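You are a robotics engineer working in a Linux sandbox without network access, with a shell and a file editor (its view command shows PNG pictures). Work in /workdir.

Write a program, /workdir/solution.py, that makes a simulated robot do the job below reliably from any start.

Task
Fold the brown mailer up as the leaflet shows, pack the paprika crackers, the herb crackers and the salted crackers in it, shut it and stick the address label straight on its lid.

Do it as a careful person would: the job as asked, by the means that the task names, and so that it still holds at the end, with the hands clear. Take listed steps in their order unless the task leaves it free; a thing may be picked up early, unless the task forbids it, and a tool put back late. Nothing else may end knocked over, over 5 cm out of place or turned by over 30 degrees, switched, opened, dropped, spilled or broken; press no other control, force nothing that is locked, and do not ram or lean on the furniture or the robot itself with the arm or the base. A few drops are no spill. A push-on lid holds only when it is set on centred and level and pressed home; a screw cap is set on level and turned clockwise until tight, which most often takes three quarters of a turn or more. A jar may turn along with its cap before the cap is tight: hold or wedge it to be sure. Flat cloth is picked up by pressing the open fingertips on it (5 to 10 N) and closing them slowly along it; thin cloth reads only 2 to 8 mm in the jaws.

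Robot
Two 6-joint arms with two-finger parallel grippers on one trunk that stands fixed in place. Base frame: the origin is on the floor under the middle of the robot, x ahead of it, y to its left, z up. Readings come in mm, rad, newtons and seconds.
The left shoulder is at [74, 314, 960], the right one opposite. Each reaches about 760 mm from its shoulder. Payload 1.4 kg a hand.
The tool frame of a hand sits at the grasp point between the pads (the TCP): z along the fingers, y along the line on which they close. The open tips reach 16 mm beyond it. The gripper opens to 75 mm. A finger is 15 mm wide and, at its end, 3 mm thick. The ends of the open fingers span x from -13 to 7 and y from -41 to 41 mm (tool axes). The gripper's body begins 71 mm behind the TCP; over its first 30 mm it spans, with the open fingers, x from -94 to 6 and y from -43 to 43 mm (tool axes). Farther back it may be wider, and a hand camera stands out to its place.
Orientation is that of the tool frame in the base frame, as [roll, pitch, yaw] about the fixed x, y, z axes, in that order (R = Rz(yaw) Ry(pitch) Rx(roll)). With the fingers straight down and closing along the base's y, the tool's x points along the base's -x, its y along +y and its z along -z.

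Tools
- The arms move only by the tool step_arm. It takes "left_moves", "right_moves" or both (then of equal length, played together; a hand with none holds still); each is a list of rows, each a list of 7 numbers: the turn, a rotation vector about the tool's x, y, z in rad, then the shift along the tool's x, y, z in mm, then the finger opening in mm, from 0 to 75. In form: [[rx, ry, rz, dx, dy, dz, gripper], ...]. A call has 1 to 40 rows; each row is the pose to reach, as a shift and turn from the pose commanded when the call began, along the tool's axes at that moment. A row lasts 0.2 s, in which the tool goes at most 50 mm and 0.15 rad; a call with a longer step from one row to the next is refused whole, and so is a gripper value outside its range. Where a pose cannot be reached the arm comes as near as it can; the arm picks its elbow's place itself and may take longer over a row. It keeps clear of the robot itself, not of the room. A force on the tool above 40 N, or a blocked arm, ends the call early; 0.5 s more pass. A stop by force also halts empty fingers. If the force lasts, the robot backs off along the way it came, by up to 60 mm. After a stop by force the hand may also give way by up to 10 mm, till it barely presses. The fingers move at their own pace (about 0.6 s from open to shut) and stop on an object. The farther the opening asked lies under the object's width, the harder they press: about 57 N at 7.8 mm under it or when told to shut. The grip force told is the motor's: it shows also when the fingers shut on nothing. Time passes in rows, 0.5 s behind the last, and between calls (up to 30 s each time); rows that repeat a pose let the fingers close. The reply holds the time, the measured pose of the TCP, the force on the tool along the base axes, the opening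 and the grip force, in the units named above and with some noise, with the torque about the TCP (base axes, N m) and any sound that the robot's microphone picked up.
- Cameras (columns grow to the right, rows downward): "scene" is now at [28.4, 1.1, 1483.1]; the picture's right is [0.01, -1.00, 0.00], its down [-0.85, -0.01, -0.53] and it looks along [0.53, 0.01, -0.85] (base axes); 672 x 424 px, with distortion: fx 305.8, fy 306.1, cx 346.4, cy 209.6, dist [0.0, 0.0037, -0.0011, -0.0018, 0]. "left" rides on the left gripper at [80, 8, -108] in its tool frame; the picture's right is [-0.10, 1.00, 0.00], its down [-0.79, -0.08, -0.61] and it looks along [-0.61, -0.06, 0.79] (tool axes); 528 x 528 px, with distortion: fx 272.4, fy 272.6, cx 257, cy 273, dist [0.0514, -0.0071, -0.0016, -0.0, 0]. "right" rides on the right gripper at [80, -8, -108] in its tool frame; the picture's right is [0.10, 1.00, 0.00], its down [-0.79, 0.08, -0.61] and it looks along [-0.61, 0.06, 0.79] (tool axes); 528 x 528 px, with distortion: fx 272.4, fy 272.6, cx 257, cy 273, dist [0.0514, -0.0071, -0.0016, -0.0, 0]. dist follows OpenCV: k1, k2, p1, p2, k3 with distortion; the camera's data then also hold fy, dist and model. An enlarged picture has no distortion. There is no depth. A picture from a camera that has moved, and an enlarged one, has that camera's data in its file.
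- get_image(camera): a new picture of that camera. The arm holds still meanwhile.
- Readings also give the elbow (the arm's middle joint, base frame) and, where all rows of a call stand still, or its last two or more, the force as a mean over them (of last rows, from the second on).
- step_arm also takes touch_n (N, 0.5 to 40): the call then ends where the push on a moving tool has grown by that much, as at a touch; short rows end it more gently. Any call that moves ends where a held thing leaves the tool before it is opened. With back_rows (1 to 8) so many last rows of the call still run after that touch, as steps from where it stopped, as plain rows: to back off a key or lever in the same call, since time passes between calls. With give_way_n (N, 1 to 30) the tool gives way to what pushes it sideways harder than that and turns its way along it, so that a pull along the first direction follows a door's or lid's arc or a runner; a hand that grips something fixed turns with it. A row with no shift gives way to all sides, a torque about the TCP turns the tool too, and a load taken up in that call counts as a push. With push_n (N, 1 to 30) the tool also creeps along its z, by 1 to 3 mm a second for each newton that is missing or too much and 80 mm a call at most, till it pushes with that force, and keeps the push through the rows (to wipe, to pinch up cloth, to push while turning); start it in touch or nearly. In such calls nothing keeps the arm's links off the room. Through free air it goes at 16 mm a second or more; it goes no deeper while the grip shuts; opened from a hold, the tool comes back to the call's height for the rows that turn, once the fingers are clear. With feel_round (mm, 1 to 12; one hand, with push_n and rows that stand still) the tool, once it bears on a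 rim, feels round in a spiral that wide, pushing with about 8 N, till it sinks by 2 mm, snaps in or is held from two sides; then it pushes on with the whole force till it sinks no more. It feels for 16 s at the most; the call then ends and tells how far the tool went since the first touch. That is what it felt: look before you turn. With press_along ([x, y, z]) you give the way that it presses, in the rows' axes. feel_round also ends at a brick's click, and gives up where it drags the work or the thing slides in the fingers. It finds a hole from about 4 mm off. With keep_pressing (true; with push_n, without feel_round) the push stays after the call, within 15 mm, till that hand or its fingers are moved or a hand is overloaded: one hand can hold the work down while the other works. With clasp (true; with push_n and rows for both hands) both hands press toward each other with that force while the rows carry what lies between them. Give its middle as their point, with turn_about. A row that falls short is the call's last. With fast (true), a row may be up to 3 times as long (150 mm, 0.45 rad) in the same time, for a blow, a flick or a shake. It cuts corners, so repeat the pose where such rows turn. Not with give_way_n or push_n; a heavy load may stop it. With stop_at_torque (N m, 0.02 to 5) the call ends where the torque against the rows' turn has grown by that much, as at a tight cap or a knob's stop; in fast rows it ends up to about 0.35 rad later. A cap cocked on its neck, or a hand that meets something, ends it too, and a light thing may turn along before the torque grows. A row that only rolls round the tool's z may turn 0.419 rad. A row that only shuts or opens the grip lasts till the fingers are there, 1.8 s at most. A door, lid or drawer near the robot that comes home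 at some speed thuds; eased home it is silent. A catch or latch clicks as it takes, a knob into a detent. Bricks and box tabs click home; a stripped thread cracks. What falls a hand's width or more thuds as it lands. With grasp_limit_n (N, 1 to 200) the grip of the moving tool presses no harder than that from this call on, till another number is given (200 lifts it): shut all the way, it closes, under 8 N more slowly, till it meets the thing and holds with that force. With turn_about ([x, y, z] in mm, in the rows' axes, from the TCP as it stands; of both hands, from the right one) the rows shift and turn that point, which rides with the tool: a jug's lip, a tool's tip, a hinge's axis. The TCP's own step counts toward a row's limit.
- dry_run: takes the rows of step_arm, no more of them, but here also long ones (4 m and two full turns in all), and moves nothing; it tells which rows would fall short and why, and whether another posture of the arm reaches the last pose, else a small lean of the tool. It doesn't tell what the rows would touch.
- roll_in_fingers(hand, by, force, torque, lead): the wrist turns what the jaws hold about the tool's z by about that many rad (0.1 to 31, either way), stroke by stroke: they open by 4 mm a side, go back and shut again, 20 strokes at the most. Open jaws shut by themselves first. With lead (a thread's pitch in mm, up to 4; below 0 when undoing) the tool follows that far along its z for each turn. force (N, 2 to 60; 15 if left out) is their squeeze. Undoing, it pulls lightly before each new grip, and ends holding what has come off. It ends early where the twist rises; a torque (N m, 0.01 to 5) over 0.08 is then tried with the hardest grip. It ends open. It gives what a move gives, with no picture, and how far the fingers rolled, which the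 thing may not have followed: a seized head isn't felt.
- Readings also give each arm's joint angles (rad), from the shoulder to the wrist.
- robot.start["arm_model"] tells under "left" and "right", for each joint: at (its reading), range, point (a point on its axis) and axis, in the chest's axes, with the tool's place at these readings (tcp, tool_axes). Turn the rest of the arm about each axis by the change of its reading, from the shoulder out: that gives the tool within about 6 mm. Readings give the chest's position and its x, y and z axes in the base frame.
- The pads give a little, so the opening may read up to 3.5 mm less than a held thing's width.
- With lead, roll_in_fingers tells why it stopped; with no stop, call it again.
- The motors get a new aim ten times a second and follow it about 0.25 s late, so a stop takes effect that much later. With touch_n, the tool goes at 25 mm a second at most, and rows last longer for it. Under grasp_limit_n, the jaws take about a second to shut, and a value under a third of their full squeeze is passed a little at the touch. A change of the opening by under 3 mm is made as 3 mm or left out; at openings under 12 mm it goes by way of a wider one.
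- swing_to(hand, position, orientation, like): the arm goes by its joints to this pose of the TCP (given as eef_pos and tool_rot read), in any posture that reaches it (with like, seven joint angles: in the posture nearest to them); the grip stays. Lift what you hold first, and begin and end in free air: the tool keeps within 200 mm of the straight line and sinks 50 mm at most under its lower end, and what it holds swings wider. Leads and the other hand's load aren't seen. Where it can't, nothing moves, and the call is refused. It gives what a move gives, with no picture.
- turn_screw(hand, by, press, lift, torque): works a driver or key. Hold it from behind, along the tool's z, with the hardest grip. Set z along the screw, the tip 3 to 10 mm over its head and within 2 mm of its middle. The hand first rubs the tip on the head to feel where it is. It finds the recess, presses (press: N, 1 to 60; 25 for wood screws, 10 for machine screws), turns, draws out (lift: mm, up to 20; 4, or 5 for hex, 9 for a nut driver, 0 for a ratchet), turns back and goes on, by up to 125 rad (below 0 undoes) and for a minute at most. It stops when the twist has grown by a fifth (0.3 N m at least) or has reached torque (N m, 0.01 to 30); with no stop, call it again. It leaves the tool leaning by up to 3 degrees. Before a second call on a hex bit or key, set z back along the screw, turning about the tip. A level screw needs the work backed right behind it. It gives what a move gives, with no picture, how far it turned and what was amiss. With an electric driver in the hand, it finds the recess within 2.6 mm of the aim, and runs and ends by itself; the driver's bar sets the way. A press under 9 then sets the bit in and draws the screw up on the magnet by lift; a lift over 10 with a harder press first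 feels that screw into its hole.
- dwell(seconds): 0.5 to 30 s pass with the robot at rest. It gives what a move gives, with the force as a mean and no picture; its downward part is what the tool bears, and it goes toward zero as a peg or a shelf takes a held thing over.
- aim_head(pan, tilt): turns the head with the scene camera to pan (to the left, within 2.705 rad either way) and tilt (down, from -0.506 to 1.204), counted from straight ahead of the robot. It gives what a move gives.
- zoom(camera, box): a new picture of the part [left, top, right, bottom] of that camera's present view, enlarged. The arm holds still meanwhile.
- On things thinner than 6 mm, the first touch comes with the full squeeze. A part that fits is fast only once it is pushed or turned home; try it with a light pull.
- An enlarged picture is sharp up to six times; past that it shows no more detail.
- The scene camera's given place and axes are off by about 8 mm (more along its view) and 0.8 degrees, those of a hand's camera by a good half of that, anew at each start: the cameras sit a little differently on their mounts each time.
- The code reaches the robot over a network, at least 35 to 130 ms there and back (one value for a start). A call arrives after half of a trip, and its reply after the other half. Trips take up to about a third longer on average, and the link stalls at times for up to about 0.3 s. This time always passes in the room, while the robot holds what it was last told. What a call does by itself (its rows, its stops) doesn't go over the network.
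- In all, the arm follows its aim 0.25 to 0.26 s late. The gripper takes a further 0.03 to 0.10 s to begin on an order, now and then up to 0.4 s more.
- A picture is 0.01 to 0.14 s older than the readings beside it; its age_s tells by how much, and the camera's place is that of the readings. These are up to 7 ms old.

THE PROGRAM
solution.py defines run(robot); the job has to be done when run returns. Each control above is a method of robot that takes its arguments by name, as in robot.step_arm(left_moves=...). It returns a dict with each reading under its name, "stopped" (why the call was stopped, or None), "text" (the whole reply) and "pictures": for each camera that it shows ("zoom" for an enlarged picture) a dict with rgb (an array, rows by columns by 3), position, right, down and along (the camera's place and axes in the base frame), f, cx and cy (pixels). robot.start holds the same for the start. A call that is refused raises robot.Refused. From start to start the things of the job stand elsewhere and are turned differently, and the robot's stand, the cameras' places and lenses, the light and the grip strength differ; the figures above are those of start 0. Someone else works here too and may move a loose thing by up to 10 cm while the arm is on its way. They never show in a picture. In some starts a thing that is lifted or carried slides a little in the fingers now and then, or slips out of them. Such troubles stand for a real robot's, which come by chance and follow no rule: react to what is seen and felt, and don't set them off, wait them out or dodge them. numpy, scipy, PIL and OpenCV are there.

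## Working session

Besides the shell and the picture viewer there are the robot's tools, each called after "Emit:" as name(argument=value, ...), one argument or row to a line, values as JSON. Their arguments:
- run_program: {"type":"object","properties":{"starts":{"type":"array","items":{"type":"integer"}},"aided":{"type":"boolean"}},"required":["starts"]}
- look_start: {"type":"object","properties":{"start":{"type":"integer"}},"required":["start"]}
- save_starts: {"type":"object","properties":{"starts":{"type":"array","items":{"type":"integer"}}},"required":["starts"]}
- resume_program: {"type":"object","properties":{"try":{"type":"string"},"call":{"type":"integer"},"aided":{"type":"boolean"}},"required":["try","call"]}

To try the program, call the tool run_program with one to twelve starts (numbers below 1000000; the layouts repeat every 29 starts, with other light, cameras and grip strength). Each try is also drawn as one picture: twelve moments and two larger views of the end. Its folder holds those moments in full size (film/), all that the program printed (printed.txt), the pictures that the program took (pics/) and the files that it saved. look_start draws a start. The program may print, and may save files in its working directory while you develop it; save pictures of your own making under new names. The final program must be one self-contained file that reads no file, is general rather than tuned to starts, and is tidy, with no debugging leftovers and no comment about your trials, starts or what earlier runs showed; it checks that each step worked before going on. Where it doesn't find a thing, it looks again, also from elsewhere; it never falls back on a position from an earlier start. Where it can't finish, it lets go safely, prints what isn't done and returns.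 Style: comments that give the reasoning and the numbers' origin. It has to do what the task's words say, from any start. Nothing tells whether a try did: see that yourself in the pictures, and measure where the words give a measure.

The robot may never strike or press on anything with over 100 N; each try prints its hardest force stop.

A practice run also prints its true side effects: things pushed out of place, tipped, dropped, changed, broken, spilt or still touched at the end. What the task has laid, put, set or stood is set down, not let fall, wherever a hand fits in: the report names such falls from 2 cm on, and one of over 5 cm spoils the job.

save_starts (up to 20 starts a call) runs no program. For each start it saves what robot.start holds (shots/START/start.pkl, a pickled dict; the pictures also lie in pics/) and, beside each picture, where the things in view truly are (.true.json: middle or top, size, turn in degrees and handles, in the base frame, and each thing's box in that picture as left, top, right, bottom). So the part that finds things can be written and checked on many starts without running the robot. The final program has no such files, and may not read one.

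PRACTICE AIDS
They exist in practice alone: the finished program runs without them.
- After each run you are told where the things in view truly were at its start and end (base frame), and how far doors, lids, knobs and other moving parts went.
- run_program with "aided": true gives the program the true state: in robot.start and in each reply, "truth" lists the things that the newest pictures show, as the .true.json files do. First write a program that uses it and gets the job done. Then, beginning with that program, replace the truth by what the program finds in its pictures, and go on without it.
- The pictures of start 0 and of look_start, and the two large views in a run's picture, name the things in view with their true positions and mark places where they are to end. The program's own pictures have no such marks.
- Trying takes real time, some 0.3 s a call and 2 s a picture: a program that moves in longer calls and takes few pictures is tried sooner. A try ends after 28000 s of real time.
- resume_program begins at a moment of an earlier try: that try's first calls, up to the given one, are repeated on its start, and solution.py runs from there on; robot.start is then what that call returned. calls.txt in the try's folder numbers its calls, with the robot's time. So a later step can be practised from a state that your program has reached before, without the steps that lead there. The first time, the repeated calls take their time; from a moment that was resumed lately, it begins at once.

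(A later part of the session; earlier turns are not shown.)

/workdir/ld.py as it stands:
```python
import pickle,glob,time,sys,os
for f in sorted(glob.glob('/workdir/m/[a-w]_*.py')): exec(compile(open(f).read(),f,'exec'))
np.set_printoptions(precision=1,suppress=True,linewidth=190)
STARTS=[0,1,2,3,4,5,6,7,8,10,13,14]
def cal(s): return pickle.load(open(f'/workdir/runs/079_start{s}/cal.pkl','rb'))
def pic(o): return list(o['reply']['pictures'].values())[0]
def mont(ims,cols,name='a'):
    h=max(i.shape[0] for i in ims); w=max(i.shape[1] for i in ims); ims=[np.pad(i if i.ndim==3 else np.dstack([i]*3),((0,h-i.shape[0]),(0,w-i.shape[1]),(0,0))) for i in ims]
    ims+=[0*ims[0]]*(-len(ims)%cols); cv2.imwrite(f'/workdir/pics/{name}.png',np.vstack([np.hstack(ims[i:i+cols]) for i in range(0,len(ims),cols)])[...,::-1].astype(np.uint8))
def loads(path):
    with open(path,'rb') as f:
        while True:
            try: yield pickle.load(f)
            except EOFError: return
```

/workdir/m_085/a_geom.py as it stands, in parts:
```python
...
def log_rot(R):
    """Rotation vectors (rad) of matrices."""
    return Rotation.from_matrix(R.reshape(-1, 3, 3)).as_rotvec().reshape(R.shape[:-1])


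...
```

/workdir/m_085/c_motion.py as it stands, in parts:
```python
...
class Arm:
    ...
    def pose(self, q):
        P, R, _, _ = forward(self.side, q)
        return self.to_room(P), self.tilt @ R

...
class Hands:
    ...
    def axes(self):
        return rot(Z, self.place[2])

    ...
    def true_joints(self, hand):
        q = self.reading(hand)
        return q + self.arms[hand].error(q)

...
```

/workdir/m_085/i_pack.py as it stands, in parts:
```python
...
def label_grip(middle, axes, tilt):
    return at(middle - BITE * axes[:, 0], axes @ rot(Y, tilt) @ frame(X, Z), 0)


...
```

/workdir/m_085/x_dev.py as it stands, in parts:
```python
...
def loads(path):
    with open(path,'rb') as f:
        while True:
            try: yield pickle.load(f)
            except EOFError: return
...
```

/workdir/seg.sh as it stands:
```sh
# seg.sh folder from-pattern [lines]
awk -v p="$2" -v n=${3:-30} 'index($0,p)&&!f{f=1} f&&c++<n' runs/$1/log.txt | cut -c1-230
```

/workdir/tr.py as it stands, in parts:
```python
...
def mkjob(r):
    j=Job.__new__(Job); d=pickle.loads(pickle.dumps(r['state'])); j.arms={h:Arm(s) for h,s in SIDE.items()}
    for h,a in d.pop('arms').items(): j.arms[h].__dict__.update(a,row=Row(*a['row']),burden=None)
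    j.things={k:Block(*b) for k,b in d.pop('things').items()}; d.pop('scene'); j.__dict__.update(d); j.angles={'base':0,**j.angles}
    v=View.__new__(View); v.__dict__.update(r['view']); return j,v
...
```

View /workdir/runs/085_start31/film.png

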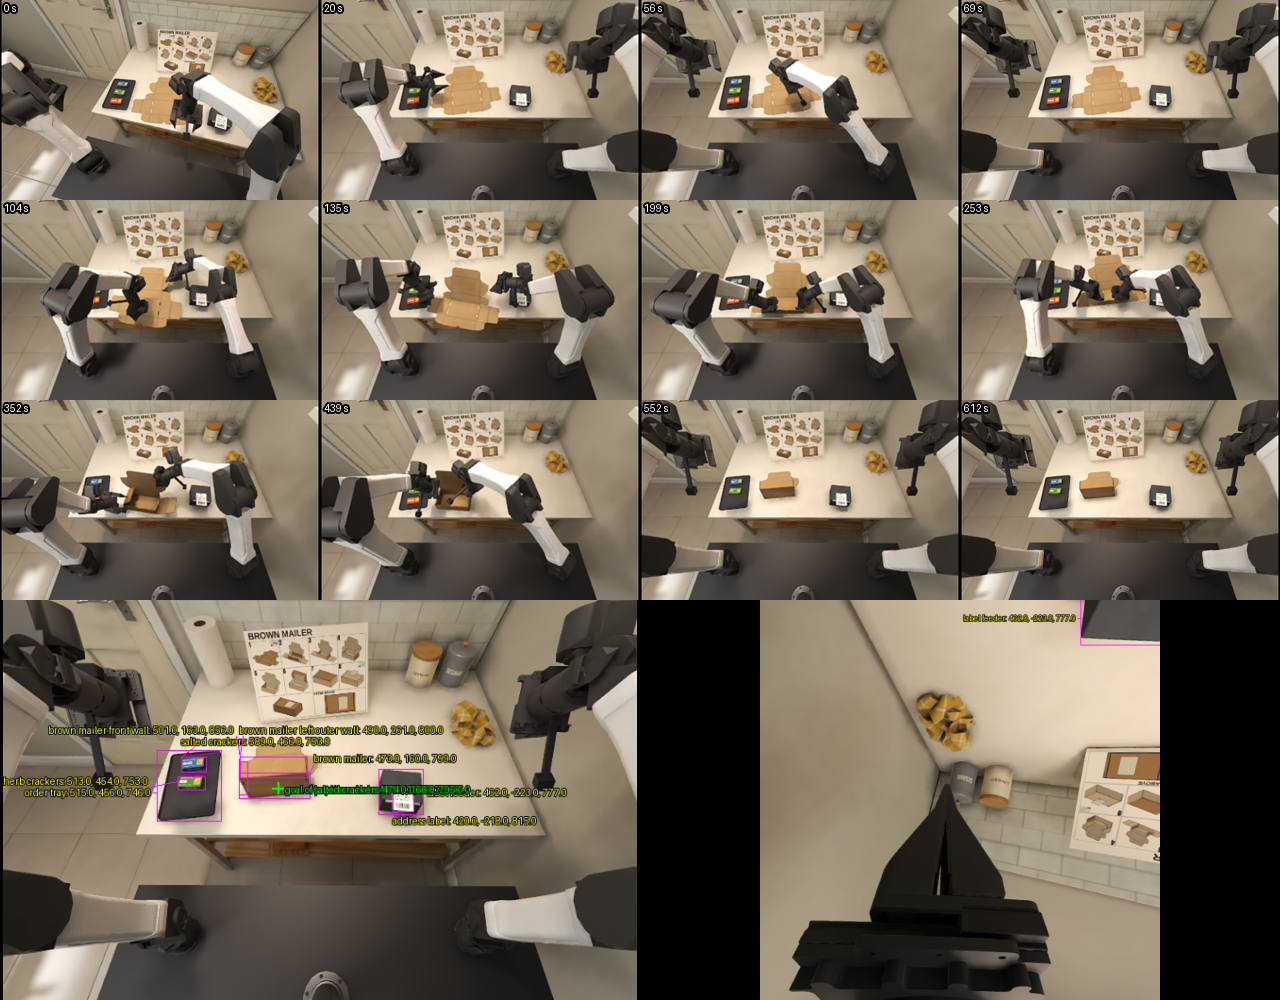

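```bash
cd /workdir; for s in 30 37 38 39 40; do echo "-- $s"; bash seg.sh 085_start$s "stick the label on" 16 | grep -v LOOK | cut -c1-150 | tail -12; done
```

```text
-- 30
337 678s put_label_on/peel_label x8 R(64,-358,75) e(7,-1,8) F(-1,-1,2) w0.2 addre(96,-358,84|-90,0)  
338 680s put_label_on/peel_label x7 R(59,-358,105) e(1,1,2) F(1,-1,0) w0.2 addre(82,-355,95|-89,29)  
339 682s put_label_on/peel_label x5 R(59,-358,165) e(1,2,3) F(0,0,0) w0.2 addre(77,-354,149|-89,43)  
340 685s approach/move x10 R(-18,-20,136) e(-1,1,-2) F(0,0,2) w0.2 addre(4,-17,119|-80,32)  
341 STAYS approach/stays_put True [-0.1  0.3  0. ] 0.72
344 687s put_label_on/stick_label x5 R(-15,-20,97) e(-3,-1,-4) F(0,0,1) w0.2 addre(6,-18,81|-80,29)  
347 690s put_label_on/stick_label x9 R(-22,-20,67) e(-3,-3,-3) F(0,-1,1) w0.2 addre(3,-18,66|-80,5)  
348 694s stick_label/move x14 L(23,14,111) e(-1,2,-2) F(0,1,1) w0.0   
349 695s put_label_on/stick_label x3 L(23,-6,71) e(-2,2,-2) F(0,0,-1) w0.0   
350 697s put_label_on/stick_label x8 L(23,-6,61) e(0,-2,0) F(1,-1,11) w0.0   
351 700s put_label_on/stick_label x12 R(-45,-21,72) e(0,0,0) F(0,0,-1) w8.4 addre(2,-18,60|-80,4)   right hand out of reach, approached as far as the 
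TROUBLE stick the label on the arm was stopped: a pose is out of reach
-- 37
345 687s put_label_on/peel_label x8 R(-43,-421,75) e(3,-1,4) F(0,0,3) w0.3 addre(-20,-419,82|-90,0)  
346 689s put_label_on/peel_label x7 R(-48,-421,105) e(1,0,2) F(1,-1,-1) w0.3 addre(-30,-418,95|-90,31)  
347 690s put_label_on/peel_label x4 R(-48,-421,165) e(1,1,2) F(1,1,0) w0.3 addre(-32,-418,154|-90,34)  
348 694s approach/move x11 R(-18,-20,136) e(-2,-1,-3) F(-1,-1,0) w0.3 addre(-1,-20,119|-85,36)  
349 STAYS approach/stays_put True [-0.1  0.2  0. ] 0.81
352 696s put_label_on/stick_label x5 R(-15,-20,97) e(-2,-3,-4) F(-1,1,2) w0.3 addre(2,-20,81|-86,30)  
355 698s put_label_on/stick_label x9 R(-22,-20,67) e(-2,-2,-1) F(0,0,2) w0.3 addre(0,-20,67|-86,3)  
356 702s stick_label/move x13 L(23,14,111) e(-2,2,0) F(-2,1,0) w0.0   
357 703s put_label_on/stick_label x3 L(23,-6,71) e(-1,1,-2) F(-1,0,1) w0.0   
358 705s put_label_on/stick_label x8 L(23,-6,61) e(0,-1,1) F(-2,0,10) w0.0   
359 708s put_label_on/stick_label x12 R(-58,-20,73) e(0,-2,0) F(0,0,0) w8.6 addre(0,-21,62|-85,5)  
360 710s put_label_on/stick_label x4 R(-78,-40,111) e(0,-1,0) F(2,1,-1) w8.6 L(23,-6,73) e(-2,1,-2) F(0,1,-2) w0.0 addre(0,-21,59|-85,2)  
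-- 38
348 686s put_label_on/peel_label x8 R(-43,-353,75) e(2,1,5) F(-2,0,4) w0.2 addre(-15,-348,81|-79,0)  
349 688s put_label_on/peel_label x7 R(-48,-353,105) e(-3,2,-1) F(0,0,-2) w0.2 addre(-27,-346,93|-79,27)  
350 690s put_label_on/peel_label x5 R(-48,-353,165) e(-1,2,3) F(0,0,-1) w0.3 addre(-27,-349,153|-79,34)  
351 693s approach/move x10 R(-18,-20,136) e(0,-4,-3) F(0,0,2) w0.3 addre(2,-27,117|-90,37)  
352 STAYS approach/stays_put True [-0.   0.1 -0. ] 0.84
355 695s put_label_on/stick_label x5 R(-15,-20,97) e(-1,-2,-4) F(0,1,2) w0.3 addre(6,-25,80|-90,31)  
358 698s put_label_on/stick_label x9 R(-22,-20,67) e(-1,-2,-2) F(1,1,1) w0.3 addre(3,-26,66|-90,3)  
359 701s stick_label/move x12 L(23,14,111) e(-3,2,-3) F(-1,0,1) w0.0   
360 702s put_label_on/stick_label x3 L(23,-6,71) e(0,2,-2) F(-1,1,0) w0.0   
361 704s put_label_on/stick_label x8 L(23,-6,61) e(0,-3,1) F(1,0,10) w0.0 addre(4,-26,65|-90,0)  
362 708s put_label_on/stick_label x12 R(-58,-20,73) e(0,1,3) F(0,-1,-1) w8.6 addre(2,-26,58|-90,1)  
363 709s put_label_on/stick_label x4 R(-78,-40,111) e(0,1,2) F(1,1,-1) w8.6 L(23,-6,73) e(-2,2,-7) F(1,0,-1) w0.0   
-- 39
340 689s put_label_on/peel_label x8 R(-115,-366,75) e(6,-3,9) F(-2,1,4) w0.3 addre(-80,-366,83|-88,0)  
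341 691s put_label_on/peel_label x7 R(-120,-366,105) e(1,1,3) F(0,-1,-1) w0.3 addre(-92,-361,95|-87,29)  
342 693s put_label_on/peel_label x5 R(-120,-366,165) e(0,2,4) F(-1,1,0) w0.3 addre(-97,-362,148|-88,43)  
343 696s approach/move x11 R(-18,-20,136) e(-1,-1,-4) F(-1,-2,1) w0.3 addre(4,-21,115|-90,36)  
344 STAYS approach/stays_put True [-0.2  0.5 -0.2] 0.84
347 699s put_label_on/stick_label x5 R(-15,-20,97) e(-1,-2,-4) F(0,-1,0) w0.3 addre(8,-21,80|-90,28)  
350 702s put_label_on/stick_label x9 R(-22,-20,67) e(0,0,-1) F(0,-1,1) w0.3 addre(7,-22,65|-90,2)  
351 705s stick_label/move x13 L(23,14,111) e(-3,1,-2) F(-1,-1,1) w0.0   
352 706s put_label_on/stick_label x3 L(23,-6,71) e(-4,2,-4) F(-1,1,0) w0.0   
353 708s put_label_on/stick_label x8 L(23,-6,61) e(-2,-2,1) F(0,0,10) w0.0   
354 712s put_label_on/stick_label x12 R(-58,-20,73) e(1,0,0) F(0,0,-1) w8.4 addre(5,-22,60|-90,2)  
355 713s put_label_on/stick_label x4 R(-78,-40,111) e(0,-1,2) F(0,1,-1) w8.4 L(23,-6,73) e(-6,2,-2) F(1,-1,0) w0.0   
-- 40
348 697s put_label_on/peel_label x8 R(-77,-417,75) e(3,-1,5) F(-2,0,3) w0.2 addre(-48,-418,81|85,0)  
349 699s put_label_on/peel_label x7 R(-82,-417,105) e(1,1,2) F(0,1,0) w0.2 addre(-58,-415,94|84,30)  
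350 701s put_label_on/peel_label x4 R(-82,-417,165) e(-1,2,1) F(0,0,-1) w0.2 addre(-61,-415,150|84,34)  
351 704s approach/move x12 R(-18,-20,136) e(-1,0,0) F(-1,-1,0) w0.2 addre(0,-19,120|-89,36)  
352 STAYS approach/stays_put True [-0.5  0.4 -0.1] 0.85
355 706s put_label_on/stick_label x5 R(-15,-20,97) e(-1,0,-4) F(0,1,0) w0.2 addre(3,-17,80|-89,31)  
358 709s put_label_on/stick_label x9 R(-22,-20,67) e(-1,-2,-2) F(0,-1,1) w0.2 addre(1,-21,65|-89,2)  
359 713s stick_label/move x13 L(23,14,111) e(1,2,-3) F(0,0,1) w0.0   
360 714s put_label_on/stick_label x3 L(23,-6,71) e(-2,2,-2) F(-2,2,0) w0.0   
361 716s put_label_on/stick_label x8 L(23,-6,61) e(-1,-4,2) F(0,1,10) w0.0   
362 720s put_label_on/stick_label x12 R(-58,-20,73) e(1,-1,0) F(0,0,-1) w8.4 addre(0,-22,58|-89,2)  
363 721s put_label_on/stick_label x4 R(-78,-40,111) e(1,1,0) F(1,1,-1) w8.4 L(23,-6,73) e(-3,-2,-2) F(0,0,-1) w0.0   
```

```bash
cd /workdir; cat > q5.py <<'E'
exec(open('tr.py').read())
ims=[]
for s in (30,37,38):
  R=list(loads(f'runs/085_start{s}/data.pkl')); 
  for i,r in enumerate(R):
    if r['kind'] in('hover','low'):
        j,v=mkjob(r); t=r['T']['address label']; P,Rr=j.arms['right'].pose(j.true_joints('right')); print(s,r['kind'],t['centre'],t['yaw'],t['tilt'],j.place,np.degrees(log_rot((j.axes@label_grip(LABEL_SPOT,np.eye(3),30).R).T@Rr)),np.degrees(j.true_joints('right')))
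        ims+=[v.rgb]
        if r['kind']=='hover': ims+=[cv2.resize(R[i+1]['view']['rgb'],(422,422))]
mont(ims,3)
E
python3 q5.py
```

```text
30 hover [372.0, -59.0, 860.0] -85.0 30 [361.8 -39.2  -4.7] [-5.2  7.2 -8. ] [ 56.1   7.3  68.2 -37.4 -45.6 115.2]
30 low [373.0, -60.0, 821.0] -85.0 29 [361.8 -39.2  -4.7] [-4.6  6.9 -8.4] [ 55.5  20.8  69.3 -51.4 -45.1 115. ]
37 hover [413.0, -51.0, 860.0] -85.0 33 [409.2 -34.6  -0.4] [-2.1  3.3 -4. ] [ 49.8   8.2  62.4 -32.4 -39.5 114.4]
37 low [416.0, -51.0, 821.0] -86.0 30 [409.2 -34.6  -0.4] [-1.4  2.9 -4.2] [ 49.4  19.7  63.4 -44.  -39.3 114.5]
38 hover [432.0, -63.0, 858.0] -84.0 36 [431.7 -30.6   6.5] [ 0.3 -0.3 -0.4] [ 40.5  13.8  55.5 -33.8 -29.1 108.6]
38 low [435.0, -61.0, 821.0] -84.0 31 [431.7 -30.6   6.5] [ 0.7 -0.5 -0.5] [ 40.5  24.   55.9 -43.9 -29.  108.8]
```

View /workdir/pics/a.png

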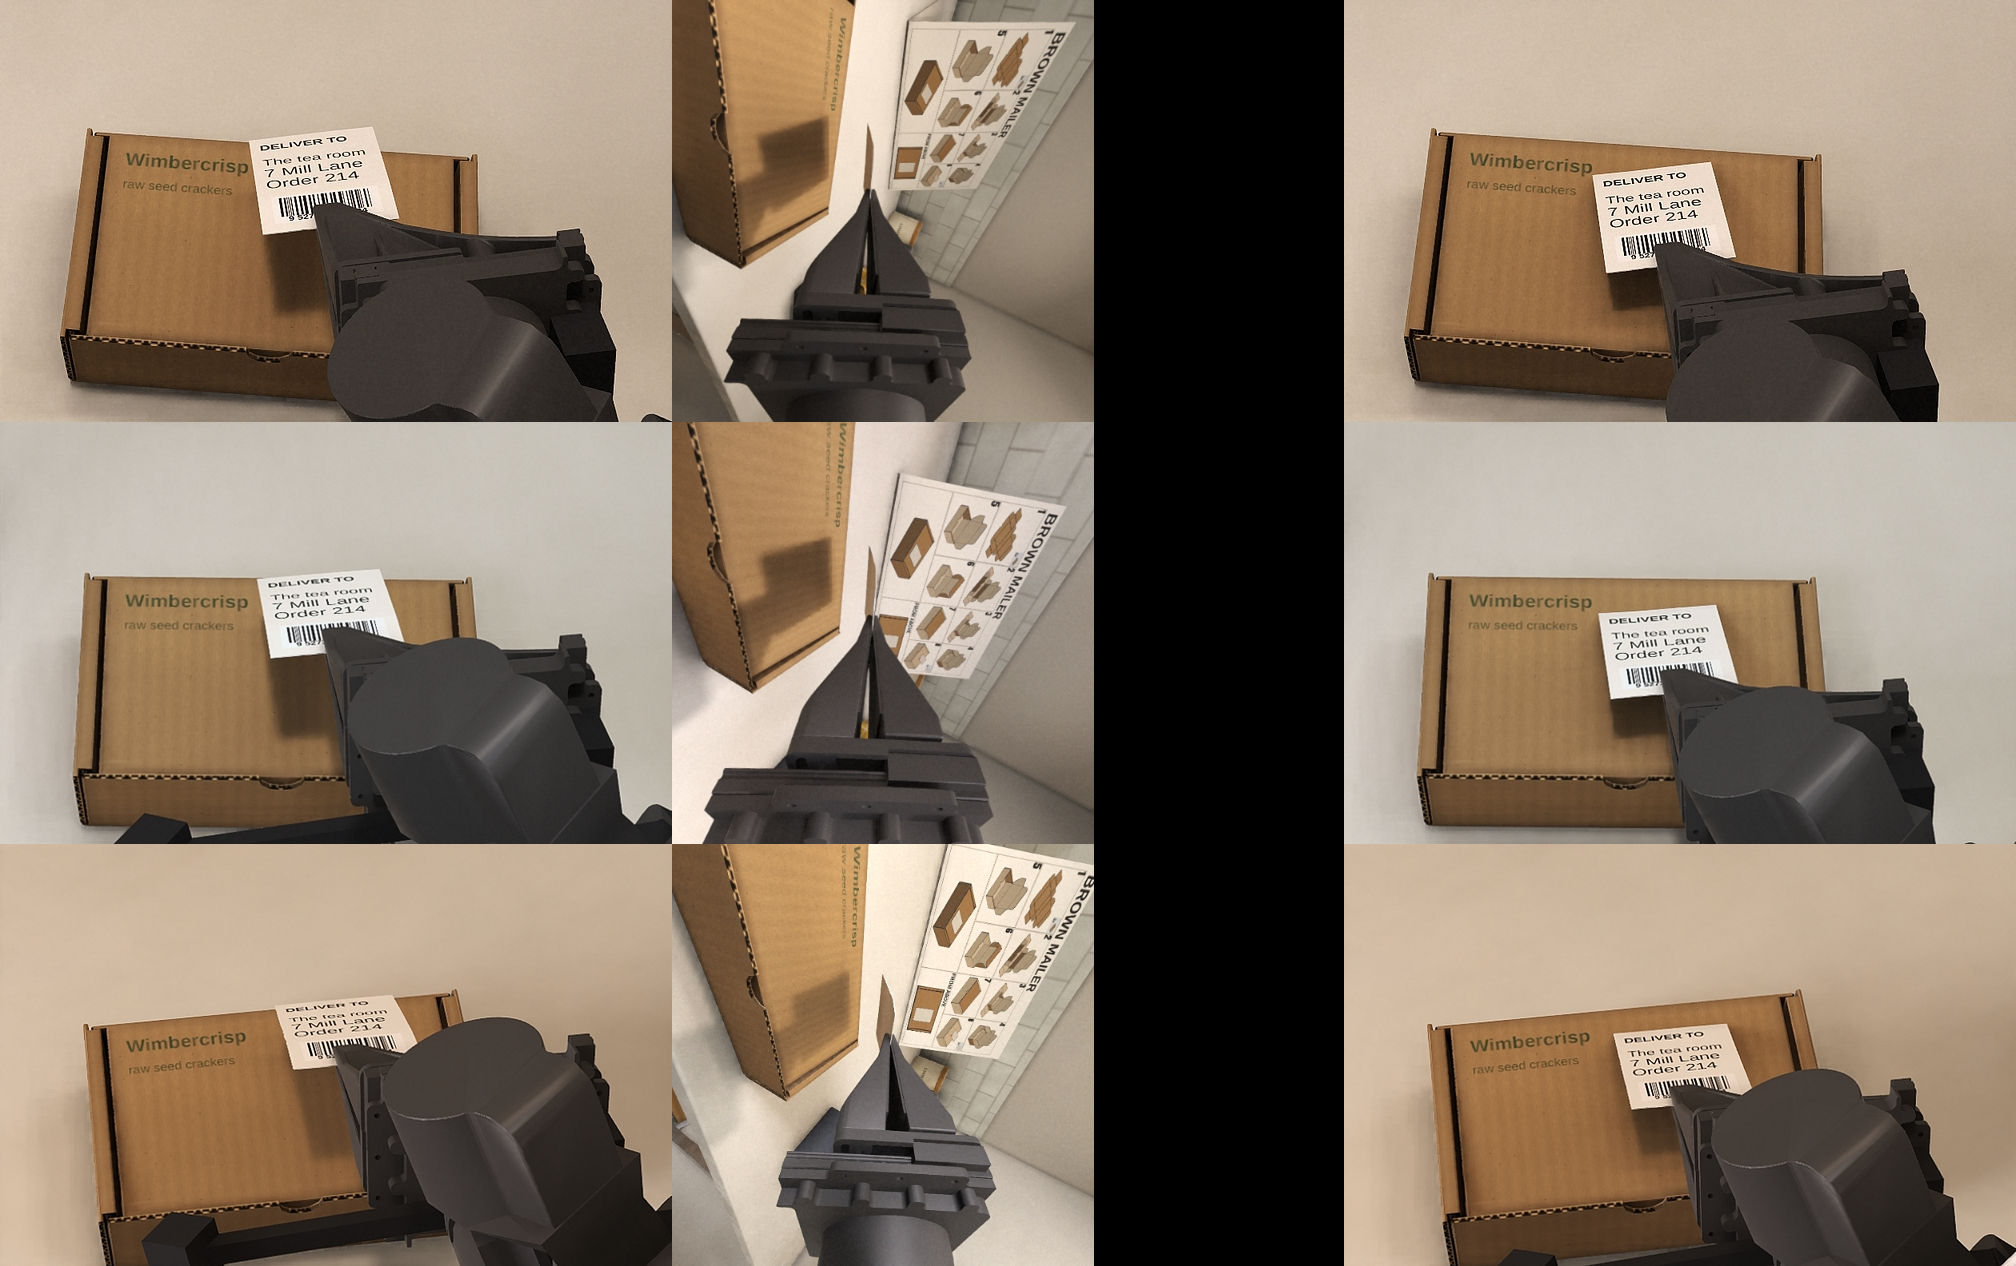

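```bash
cd /workdir; for s in 43 34; do echo "-- $s"; bash seg.sh 085_start$s "roll side wall 2" 60 | grep -v "LOOK\|move\|carry" | cut -c1-170 | head -36 | tail -30; done; grep -h -A1 "fold_inner_down" runs/085_start*/log.txt | grep -v "^--" | cut -c1-130 | paste - - | sed -E 's/[0-9]+ [0-9]+s roll_over.//g'
```

```text
-- 43
197 404s roll_over/stand_flap_up x4 R(-5,-196,30) e(0,-2,-3) F(0,-2,1) w0.0 ro=23  
198 406s roll_over/stand_flap_up x9 R(-5,-121,87) e(0,-4,-3) F(0,-2,0) w56.4 rfe=89 ro=88  
199 409s roll_over/fold_top x10 R(-5,-79,50) e(-2,-8,-4) F(0,-2,2) w56.4 rt=98 ri=10 rbe=89  
200 412s roll_over/fold_inner_down x9 R(-5,-89,19) e(3,1,7) F(0,1,2) w23.4 ri=59  
201 414s roll_over/seat x9 R(-5,-94,17) e(3,3,11) F(-1,-2,3) w15.8 rt=76 ri=91  
TROUBLE roll side wall 2 over the right hand has not got what it should hold
203 417s recover/let_go x7 R(-40,-94,78) e(2,-1,-1) F(0,0,-1) w39.3 rfe=84 ro=55 rt=57 ri=50 rbe=84  
205 423s recover/let_go x8 L(-37,97,91) e(-1,-1,1) F(1,0,0) w32.7   
===== roll side wall 2 over call 207 t 425 wall 1229 [439.8 170.3 -10. ]
210 STAYS approach/stays_put True [ 0.1  0.1 -0. ] 0.97
211 433s take_side/take x7 L(-8,95,28) e(1,0,1) F(-2,1,0) w8.9 off(-2,0,0) tilt 0  
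212 435s roll_second/bear x6 L(-8,95,28) e(0,0,-1) F(-1,1,12) w8.9   
215 443s roll_over/push_wing_back x13 R(25,-132,122) e(0,0,-1) F(1,2,0) w0.0   
217 448s roll_over/curl_flap_up x15 R(-5,-81,53) e(-3,-11,-12) F(0,-2,1) w62.7 ro=62 rt=61 ri=55  
218 450s roll_over/fold_inner_down x10 R(-5,-89,19) e(0,2,20) F(-2,-1,8) w54.8 rfe=87 ro=74 rt=8 ri=109 rbe=114  
219 453s roll_over/seat x9 R(-5,-94,17) e(2,4,22) F(-1,-1,5) w54.8 rbe=111  
TROUBLE roll side wall 2 over the right hand has not got what it should hold
221 455s recover/let_go x7 R(-40,-94,78) e(-1,0,-2) F(-1,0,-1) w74.9 rfe=84 ro=50 rt=27 ri=62 rbe=86  
223 462s recover/let_go x8 L(-37,94,91) e(-1,-1,1) F(1,0,0) w32.7 lt=90  
===== roll side wall 2 over call 225 t 464 wall 1363 [441.4 171.4  -9.2]
228 STAYS approach/stays_put True [0.1 0.  0. ] 0.96
229 473s take_side/take x8 L(-8,95,28) e(0,0,0) F(-1,0,-1) w8.6 li=89  
230 475s roll_second/bear x6 L(-8,95,28) e(-1,0,-2) F(-1,1,10) w8.6   
233 483s roll_over/push_wing_back x13 R(25,-132,122) e(-1,0,0) F(2,0,-1) w0.0   
235 488s roll_over/curl_flap_up x15 R(-5,-81,53) e(-4,-14,-15) F(-1,-3,1) w63.4 ro=59 rt=35  
236 491s roll_over/fold_inner_down x10 R(-5,-89,19) e(-3,-18,7) F(-1,-1,5) w56.4 ro=52 ri=86  
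237 493s roll_over/seat x9 R(-5,-94,17) e(-2,-14,9) F(-1,-1,2) w56.4   
TROUBLE roll side wall 2 over the right hand has not got what it should hold
239 496s recover/let_go x7 R(-40,-94,78) e(0,1,0) F(0,-2,-1) w74.9 ri=62  
241 502s recover/let_go x8 L(-38,95,91) e(-1,0,0) F(0,0,0) w32.7   
-- 34
198 422s roll_over/stand_flap_up x9 L(-5,121,87) e(0,4,-3) F(-1,2,0) w55.5 lfe=89 lo=88  
199 424s roll_over/fold_top x10 L(-5,79,50) e(-2,8,-4) F(0,1,2) w55.5 li=11 lt=98 lbe=90  
200 427s roll_over/fold_inner_down x9 L(-5,89,19) e(3,-3,9) F(0,-1,2) w24.6 li=56  
201 429s roll_over/seat x9 L(-5,94,17) e(3,-4,11) F(0,2,4) w16.2 li=87 lt=79 off(-1,-2,-1) tilt 0  
TROUBLE roll side wall 2 over the left hand has not got what it should hold
203 432s recover/let_go x7 L(-40,94,78) e(0,0,1) F(1,0,-1) w40.2 lfe=84 li=46 lo=51 lt=55 lbe=84  
205 438s recover/let_go x8 R(-36,-97,91) e(0,1,1) F(1,0,-1) w32.7   
===== roll side wall 2 over call 207 t 440 wall 1193 [ 407.3 -117.8   10.2]
210 STAYS approach/stays_put True [ 0.2  0.2 -0. ] 0.97
211 448s take_side/take x7 R(-8,-95,28) e(-1,0,-1) F(-1,0,0) w8.7   
212 451s roll_second/bear x6 R(-8,-95,28) e(-3,0,-2) F(-2,0,10) w8.7   
215 459s roll_over/push_wing_back x13 L(25,132,122) e(0,1,0) F(1,-1,0) w0.0   
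217 464s roll_over/curl_flap_up x15 L(-5,81,53) e(-3,7,-3) F(0,3,3) w61.5 lfe=118 li=58 lo=72 lt=58 lbe=87  
218 466s roll_over/fold_inner_down x10 L(-5,90,19) e(0,0,-1) F(1,-2,1) w24.0 lfe=89 li=74 lo=88 lt=88  
219 469s roll_over/seat x9 L(-5,94,17) e(0,0,1) F(1,-1,0) w9.0 li=111 lt=68  
220 472s roll_over/seat x9 L(-5,94,10) e(-3,1,1) F(-1,0,20) w9.0 li=100 lt=80 heard: click, click 
221 475s roll_over/seat x12 L(-5,94,85) e(0,1,-1) F(0,1,-1) w36.0   
222 478s roll_over/seat x9 L(-10,93,68) e(-1,2,-2) F(-1,2,0) w0.0   
223 480s roll_over/seat x11 L(-10,93,59) e(-4,3,-2) F(0,1,16) w0.0 li=86 lt=94  
224 483s roll_over/seat x8 L(-10,93,99) e(-1,0,-1) F(0,0,0) w0.0   
===== pack cracker box 1 call 224 t 483 wall 1335 [ 407.4 -117.4   10.3]
226 488s release/let_go x7 R(-38,-95,91) e(0,0,1) F(0,-1,-1) w39.6 rt=90  
231 BOX paprika False [-70.1 410.2   4.   16.1] err [-3.4  5.   0. ]
232 BOX herb False [-54.3 335.6   4.   10.1] err [-4.8  3.8  1. ]
233 BOX salted False [-36.4 264.    4.   15.1] err [-2.7  5.2  0. ]
236 499s pack_one/pick_box x5 L(-64,412,11) e(-3,-1,-2) F(0,-1,0) w61.8   
237 501s pack_one/pick_box x2 L(-64,412,11) e(-3,-1,-3) F(-1,0,0) w41.4   
238 502s pack_one/pick_box x3 L(-64,412,71) e(-1,0,0) F(0,1,-1) w41.4 papri(-70,406,74|16,0)  
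240 STAYS approach/stays_put True [ 0.1 -0.1  0.1] 0.84
241 508s pack_one/set_in x5 L(9,0,25) e(-1,2,-1) F(-2,2,0) w41.4 papri(4,0,29|0,1)  
fold_inner_down x9 R(-5,-89,19) e(-1,0,0) F(-1,0,3) w25.3 ri=61  	seat x9 R(-5,-94,17) e(0,-2,4) F(0,0,0) w8.6 F=82 rt=68 ri=111  
fold_inner_down x9 L(-5,89,19) e(3,-1,1) F(0,0,3) w23.8 li=62  	seat x9 L(-5,94,17) e(3,0,5) F(1,-1,1) w9.0 lt=69 li=110 off(-1,-1,0) tilt 0  
fold_inner_down x9 L(-5,90,19) e(-4,1,-2) F(-1,1,6) w22.6 li=72  	seat x9 L(-5,94,17) e(-3,1,1) F(0,1,-1) w9.0 li=110 lt=69  
fold_inner_down x9 R(-5,-90,19) e(4,2,9) F(0,2,3) w25.1 ri=56  	seat x9 R(-5,-94,17) e(4,4,13) F(-1,-2,3) w13.3 rt=72 ri=98 off(-1,2,1) tilt 0  
fold_inner_down x9 R(-5,-90,19) e(-1,0,1) F(-2,-1,8) w24.1 ri=65  	seat x9 R(-5,-94,17) e(-1,-1,4) F(-1,0,3) w8.9 rt=70 ri=109  
fold_inner_down x9 L(-5,89,19) e(3,-3,3) F(1,0,3) w24.8 li=59  	seat x9 L(-5,94,17) e(2,-2,6) F(0,0,1) w8.9 li=109 lt=70  
fold_inner_down x9 R(-5,-90,19) e(-1,1,0) F(-1,1,3) w24.9 rt=96 ri=64  	seat x9 R(-5,-94,17) e(0,0,3) F(0,0,1) w9.0 F=82 rt=68 ri=111  
fold_inner_down x9 L(-5,89,19) e(3,-3,9) F(0,-1,2) w24.6 li=56  	seat x9 L(-5,94,17) e(3,-4,11) F(0,2,4) w16.2 li=87 lt=79 off(-1,-2,-1) tilt 0  
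fold_inner_down x10 L(-5,90,19) e(0,0,-1) F(1,-2,1) w24.0 lfe=89 li=74 lo=88 lt=88  	seat x9 L(-5,94,17) e(0,0,1) F(1,-1,0) w9.0 li=111 lt=68  
fold_inner_down x9 R(-5,-89,19) e(-1,-1,-2) F(-1,0,4) w25.4 ri=65  	seat x9 R(-5,-94,17) e(0,-3,0) F(-2,-1,0) w9.0 F=82 rt=69 ri=110  
fold_inner_down x9 L(-5,89,19) e(2,-2,3) F(1,-1,2) w25.0 li=59  	seat x9 L(-5,94,17) e(3,-1,5) F(0,0,0) w8.8 lt=70 li=109 off(0,-2,-1) tilt 0  
fold_inner_down x9 L(-5,89,19) e(-2,3,4) F(0,0,2) w25.7 li=62  	seat x9 L(-5,94,17) e(-2,4,5) F(-2,1,2) w8.8 li=111 lt=68  
fold_inner_down x9 R(-5,-89,19) e(2,2,1) F(-1,1,3) w25.2 ri=60  	seat x9 R(-5,-94,17) e(3,1,4) F(0,0,1) w8.8 ri=109 rt=70 off(-2,2,0) tilt 0  
fold_inner_down x9 L(-5,89,19) e(-2,5,1) F(0,1,6) w23.6 li=67 off(0,6,-1) tilt 0  	seat x9 L(-5,94,17) e(-1,6,3) F(-1,1,0) w9.1 li=108 lt=71  
fold_inner_down x9 R(-5,-90,19) e(3,2,3) F(0,1,1) w25.1 ri=59  	seat x9 R(-5,-94,17) e(3,2,7) F(-1,0,2) w9.1 rt=71 ri=108 off(-2,4,0) tilt 0  
fold_inner_down x9 L(-5,90,19) e(-2,3,0) F(-2,1,3) w24.8 li=64  	seat x9 L(-5,94,17) e(-1,3,3) F(-1,1,1) w9.1 F=82 lt=72 li=107  
fold_inner_down x9 R(-5,-89,19) e(3,1,6) F(-1,0,4) w23.4 ri=60  	seat x9 R(-5,-94,17) e(4,0,9) F(0,-1,2) w9.1 rt=69 ri=110  
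fold_inner_down x9 R(-5,-90,19) e(-1,-1,1) F(-1,0,4) w24.4 ri=64  	seat x9 R(-5,-94,17) e(0,-2,4) F(1,0,2) w9.0 rt=70 ri=109  
fold_inner_down x9 L(-5,90,19) e(3,-3,2) F(1,-1,0) w25.2 li=60  	seat x9 L(-5,94,17) e(2,-1,6) F(0,0,1) w9.0 lt=69 li=110  
fold_inner_down x9 L(-5,89,19) e(-1,1,2) F(-3,1,10) w23.6 li=65  	seat x9 L(-5,94,17) e(0,2,5) F(-3,1,2) w8.7 li=111 lt=68 F=82  
fold_inner_down x9 R(-5,-89,19) e(3,2,4) F(1,1,3) w23.6 ri=62  	seat x9 R(-5,-94,17) e(3,1,8) F(1,0,1) w8.7 ri=109 rt=70 off(-2,1,0) tilt 0  
fold_inner_down x9 L(-5,90,19) e(-3,0,0) F(-1,1,2) w25.1 li=77 lt=84 F=83  	seat x9 L(-5,94,17) e(-2,2,2) F(0,1,0) w8.9 li=110 lt=69  
fold_inner_down x9 R(-5,-89,19) e(3,1,7) F(0,1,2) w23.4 ri=59  	seat x9 R(-5,-94,17) e(3,3,11) F(-1,-2,3) w15.8 rt=76 ri=91  
fold_inner_down x10 R(-5,-89,19) e(0,2,20) F(-2,-1,8) w54.8 rfe=87 ro=74 rt=8 ri=109 rbe=114  	seat x9 R(-5,-94,17) e(2,4,22) F(-1,-1,5) w54.8 rbe=111  
fold_inner_down x10 R(-5,-89,19) e(-3,-18,7) F(-1,-1,5) w56.4 ro=52 ri=86  	seat x9 R(-5,-94,17) e(-2,-14,9) F(-1,-1,2) w56.4   
fold_inner_down x10 R(-5,-89,19) e(0,3,21) F(-1,0,8) w54.5 rfe=88 ro=76 rt=7 ri=110 rbe=118  	seat x9 R(-5,-94,17) e(2,5,23) F(-1,-1,5) w54.5 rbe=101  
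```

```bash
cd /workdir; grep -n "room_gap\|\.margin\|TRUNK\|fit_rectangle\|\.lost" m/*.py | cut -c1-170; cat m/e_calib.py
```

```text
m/a_geom.py:126:TRUNK = Block(np.array([0, 0, 500.0]), np.eye(3), np.array([166, 700, 360.0]))  # the arms refuse to enter it
m/c_motion.py:87:        self.lost = False  # a stop has reset the robot's command, so it is known only roughly
m/c_motion.py:152:        self.margin = 0.0  # extra distance to keep from the trunk
m/c_motion.py:236:            self.margin += 8  # the robot guards its trunk more widely than was thought
m/c_motion.py:248:            arm.lost = True
m/c_motion.py:279:        arm.lost = False
m/c_motion.py:281:    def room_gap(self, balls, table=True):
m/c_motion.py:283:        gaps = [block_gap(balls, TRUNK) - self.margin] + [block_gap(balls, block) for block in self.things.values()]
m/c_motion.py:295:        gaps = [self.room_gap(balls), arms_gap(balls, second.balls(second.row.q, second.row.opening)),
m/c_motion.py:343:        if arm.lost:
m/c_motion.py:349:            if arm.lost or np.abs(arm.row.q - park_joints(arm.side)).max() > 0.1:
m/d_vision.py:120:def fit_rectangle(view, image, place, size, height, reach=10):
m/f_plan.py:93:        total = cost[batch] + sum(0.5 * shortfall(job.room_gap(b, table=False).min(1), 22) for b in balls.values())
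m/f_plan.py:101:                total += 0.5 * shortfall((block_gap(sent, TRUNK) - RADII).min((1, 2)) - job.margin, 22)
m/i_pack.py:38:                    block_gap(job.arms[PACKER].balls(q[0], 62), TRUNK).min() - 35) - grip.R[0, 0]
m/k_job.py:195:            place, share = fit_rectangle(view, view.logs().mean(-1), rough, LABEL, height)
m/k_job.py:204:        place, share = fit_rectangle(view, view.logs().min(-1), np.r_[spot[:2], self.place[2]], LABEL, spot[2], 15)
# ------------------------------------------------------------------ calibration

RIM, RIM_NORMAL = edge_points(BLANK, 6)


LEANS = leaning(*np.array([(toward, tilt, spin) for tilt in (0, 20, 35, 45, 55)
                           for toward in (range(-180, 180, 20) if tilt else [0])
                           for spin in range(-180, 180, 20)], float).T)


def viewpoints(hands, hand, view, mount, count):
    """Postures, as unlike each other as can be, from which the hand's camera sees much of the blank."""
    side = SIDE[hand]
    spots = np.array([(x, y, z) for x in (-40, 40, 120) for y in (-90, 0, 90) for z in (75, 125)], float)
    P = np.repeat(spots @ hands.axes.T + hands.origin, len(LEANS[::7]), 0)
    R = np.tile(LEANS[::7], (len(spots), 1, 1))
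    q, room = inverse(side, P, R)
    q, P, R = q[room > 0.25], P[room > 0.25], R[room > 0.25]
    eye = P + R @ mount[0]
    pixels = view.project(RIM[::3] @ hands.axes.T + hands.origin, eye[:, None], R @ mount[1])
    seen = (view.sees(pixels) & (pixels[..., 1] < 0.7 * view.size[1])).mean(1)  # the fingers fill the lower part
    q = q[(seen > 0.45) & (eye[:, 2] > hands.table_z + 140)]
    q = q[hands.clearance(hand, q, 75, card_points({})[::6]) > 40]  # 40 mm: the arm is not calibrated yet
    if len(q) < count:
        raise Trouble('the blank cannot be viewed from enough sides')
    weight = np.array([2, 2, 2, 1.5, 1.5, 1])  # the big joints have less range to show themselves in
    chosen = [np.argmax(norm((q - q.mean(0)) * weight))]
    while len(chosen) < count:
        chosen.append(np.argmax(norm((q[:, None] - q[chosen]) * weight).min(1)))
    tour = [hands.arms[hand].row.q]
    while chosen:
        tour.append(q[chosen.pop(np.argmin(np.abs(q[chosen] - tour[-1]).max(1)))])
    return tour[1:]


def camera_mount(reply, hand):
    """Place and axes of a hand's camera from the fingertips, as the robot states them."""
    view = View(reply['pictures'][hand])
    R = Rotation.from_euler('xyz', reply[hand + '_tool_rot']).as_matrix()
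    return R.T @ (view.P - reply[hand + '_eef_pos']) - TIP * Z, R.T @ view.R


# A camera pose found from the blank, in the blank's frame, with its covariance.
Fix = namedtuple('Fix', 'P R covariance')


def fit_to_blank(view, P, R, reaches):
    """Move a camera (P, R in the blank's frame) till the outline lies on the card's edge; None if it won't."""
    logs = view.logs()
    brown, light = logs[..., 0] - logs[..., 2], logs.mean(-1)
    top, start = RIM + CARD * Z, (P, R)
    for reach in reaches:
        pixels = view.project(top, P, R)
        along = unit(view.project(top + np.cross(Z, RIM_NORMAL), P, R) - pixels + 1e-9)
        out = along[:, ::-1] * [-1, 1]
        steps = np.arange(-reach - 3, reach + 3.01, 0.5)
        line = pixels[:, None] + steps[:, None] * out[:, None]
        B, L = sample(brown, line), sample(light, line)
        # The edge is where brown ends and something no darker begins; that leaves out the fingers.
        plausible = (L[:, :-8] > np.log(50)) & (L[:, 8:] > L[:, :-8] - 0.1)
        score = np.where(plausible, B[:, :-8] - B[:, 8:], 0) * np.exp(-0.5 * (steps[4:-4] / reach / 1.2) ** 2)
        found = (score.max(1) > 0.17) & ((top - P) @ R[:, 2] > 20)
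        # Where the card's cut side faces the camera, the sharp edge is its foot on the table.
        facing = ((P - top) * RIM_NORMAL).sum(1) > 0
        slope = np.nan_to_num(np.where(facing[:, None], np.gradient(np.exp(L), axis=1), -np.gradient(B, axis=1)))
        weights = np.maximum(slope, 0) ** 2 * (np.abs(steps - steps[4:-4][score.argmax(1), None]) <= 2.6)
        found &= weights.sum(1) > 1e-6
        if found.sum() < 40:
            return None
        edge = (pixels + out * ((weights * steps).sum(1) / (weights.sum(1) + 1e-9))[:, None])[found]
        points, out = np.where(facing[:, None], RIM, top)[found], out[found]

        def misses(x):
            eye, axes = P + x[:, :3], exp_rot(x[:, 3:] / 200) @ R  # turns count as mm at 200 mm
            return np.c_[((view.project(points, eye[:, None], axes) - edge) * out).sum(-1), (eye - start[0]) / 30,
                         log_rot(axes @ start[1].T) / 0.14]
        step, left, normal = newton_step(misses, 6, max(0.6, reach / 4))
        P, R = P + step[:3], exp_rot(step[3:] / 200) @ R
    if np.mean(np.abs(left[:-6]) < 1.2) < 0.85:
        return None
    return Fix(P, R, np.linalg.inv(normal) * 0.8 ** 2)  # an edge point is good to 0.8 px


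FINGER_ENDS = np.array([[5.5, -39.7, 0.7], [5.5, 39.7, 0.7]])  # the corners of the open fingers that top their outline


def finger_ends(views, mount):
    """Pixels of both fingertips: of all in the hand's pictures, only the fingers stay dark."""
    brightest = cv2.GaussianBlur(np.max([v.rgb.mean(-1) for v in views], 0), (0, 0), 0.6)
    ends = []
    for u, v in np.round(views[0].project(FINGER_ENDS, *mount)).astype(int):
        patch = cv2.resize(brightest[v - 35:v + 45, u - 35:u + 35], None, fx=4, fy=4)
        dark = patch < (np.percentile(patch, 3) + np.median(patch[:40])) / 2
        row = np.argmax(dark.sum(1) >= 6)
        ends.append((np.array([np.nonzero(dark[row:row + 6])[1].mean(), row]) - 1.5) / 4 + [u - 35, v - 35])
    return np.array(ends)


class Calibration:
    """The errors of both arms and of all three cameras' mounts, and the blank's true place."""

    # How far each may be off (rad, mm). An arm: six joint offsets, the sag of four joints per N m, shift
    # and tilt of its foot, shift and turn of its camera. The room: shift and turn of the scene camera,
    # the blank's place, the table's height.
    ARM = np.r_[np.radians([1, 1, 1, 2, 2, 2, 0.02, 0.04, 0.15, 0.2]), 8, 3, 3, np.radians([0.3, 0.8]),
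                4, 4, 4, np.radians([0.3] * 3)]
    ROOM = np.r_[8, 8, 10, np.radians([0.55] * 3), 40, 40, 5, 2]
    SPREAD = np.r_[ARM, ARM, ROOM]
    USUAL_SAG = np.radians([0, 0.02, 0.02, 0.3, 0.1, 0])
    JITTER = np.radians([0.05, 0.05, 0.07, 0.12, 0.12, 0.1])  # play in the joints that no model explains

    def __init__(self, place, mounts, scene, shots, drags):
        self.guess, self.mounts, self.views = place, mounts, dict(shots, scene=[scene])
        self.ends = {hand: finger_ends(shots[hand], mounts[hand]) for hand in SIDE}
        self.read, self.torque, self.jitter = {}, {}, {'scene': np.zeros((1, 6, 6))}
        for hand, (offset, turn) in mounts.items():
            eye, R = np.array([v.P for v in shots[hand]]), np.array([v.R for v in shots[hand]]) @ turn.T
            q = inverse(SIDE[hand], eye - R @ offset, R)[0]
            self.read[hand], self.torque[hand] = q - BACKLASH * drags[hand], weight_torque(SIDE[hand], q)
            _, _, points, axes = forward(SIDE[hand], q)
            moves = np.concatenate([np.cross(axes, eye[:, None] - points) @ rot(Z, place[2]),
                                    200 * axes @ rot(Z, place[2])], -1) * self.JITTER[:, None]
            self.jitter[hand] = transposed(moves) @ moves
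        self.x = np.zeros(len(self.SPREAD))

    def arm(self, hand, x):
        """Joint offsets, sag, shift and tilt of the foot, and the camera's true place and axes on the hand."""
        p = (x * self.SPREAD)[..., len(self.ARM) * (hand == 'right'):]
        sag = self.USUAL_SAG + p[..., 6:10] @ np.eye(4, 6, 1)
        offset, turn = self.mounts[hand]
        return (p[..., :6], sag, p[..., 10:13], exp_rot(p[..., 13:15] @ np.eye(2, 3)),
                offset + p[..., 15:18], exp_rot(p[..., 18:21]) @ turn)

    def room(self, x):
        """Shift and turn of the scene camera, the blank's place, and the table's height."""
        p = (x * self.SPREAD)[..., 2 * len(self.ARM):]
        return p[..., :3], exp_rot(p[..., 3:6]), self.guess + p[..., 6:9], TABLE_Z + p[..., 9]

    def cameras(self, x):
        """Where each picture was taken from, in the blank's frame, for a batch of parameters."""
        shift, turn, place, height = self.room(x)
        origin, axes = np.c_[place[:, :2], height][:, None], rot(Z, place[:, 2])
        scene = self.views['scene'][0]
        poses = {'scene': ((scene.P + shift)[:, None], (turn @ scene.R)[:, None])}
        for hand, side in SIDE.items():
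            offset, sag, shift, tilt, eye, turn = (part[:, None] for part in self.arm(hand, x))
            P, R, _, _ = forward(side, self.read[hand] + offset + sag * self.torque[hand])
            poses[hand] = apply(tilt, P + apply(R, eye) - shoulder(side)) + shoulder(side) + shift, tilt @ R @ turn
        return {name: ((P - origin) @ axes, transposed(axes)[:, None] @ R) for name, (P, R) in poses.items()}

    def misses(self, x, fixes):
        """All that does not fit, each in units of its own spread."""
        poses, parts = self.cameras(x), [x]
        for (name, k), fix in fixes.items():
            P, R = poses[name]
            root = np.linalg.cholesky(fix.covariance + self.jitter[name][k] + 0.3 ** 2 * np.eye(6))
            parts.append(np.c_[P[:, k] - fix.P, 200 * log_rot(R[:, k] @ fix.R.T)] @ np.linalg.inv(root).T)
        for hand in SIDE:
            eye, turn = self.arm(hand, x)[4:]
            seen = self.views[hand][0].project(FINGER_ENDS, eye[:, None], turn)
            parts.append((seen - self.ends[hand]).reshape(-1, 4))
        return np.hstack(parts)

    def solve(self):
        """Fit each picture, then everything to all pictures; twice, as the first guess is up to 50 px off."""
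        for reaches in ((40, 30, 20, 12, 6, 3, 3), (10, 5, 3, 3)):
            fixes = {(name, k): fit_to_blank(view, P[0, k], R[0, k], reaches)
                     for name, (P, R) in self.cameras(self.x[None]).items() for k, view in enumerate(self.views[name])}
            fixes = {key: fix for key, fix in fixes.items() if fix}
            for scale in (30, 8, 4):
                step, left, _ = newton_step(lambda dx: self.misses(self.x + dx, fixes), len(self.x), scale)
                self.x = self.x + step
        counts = [sum(name == camera for name, _ in fixes) for camera in ('scene', *SIDE)]
        return counts[0] == 1 and min(counts[1:]) >= 6 and np.mean(np.abs(left) > 4) < 0.04
```

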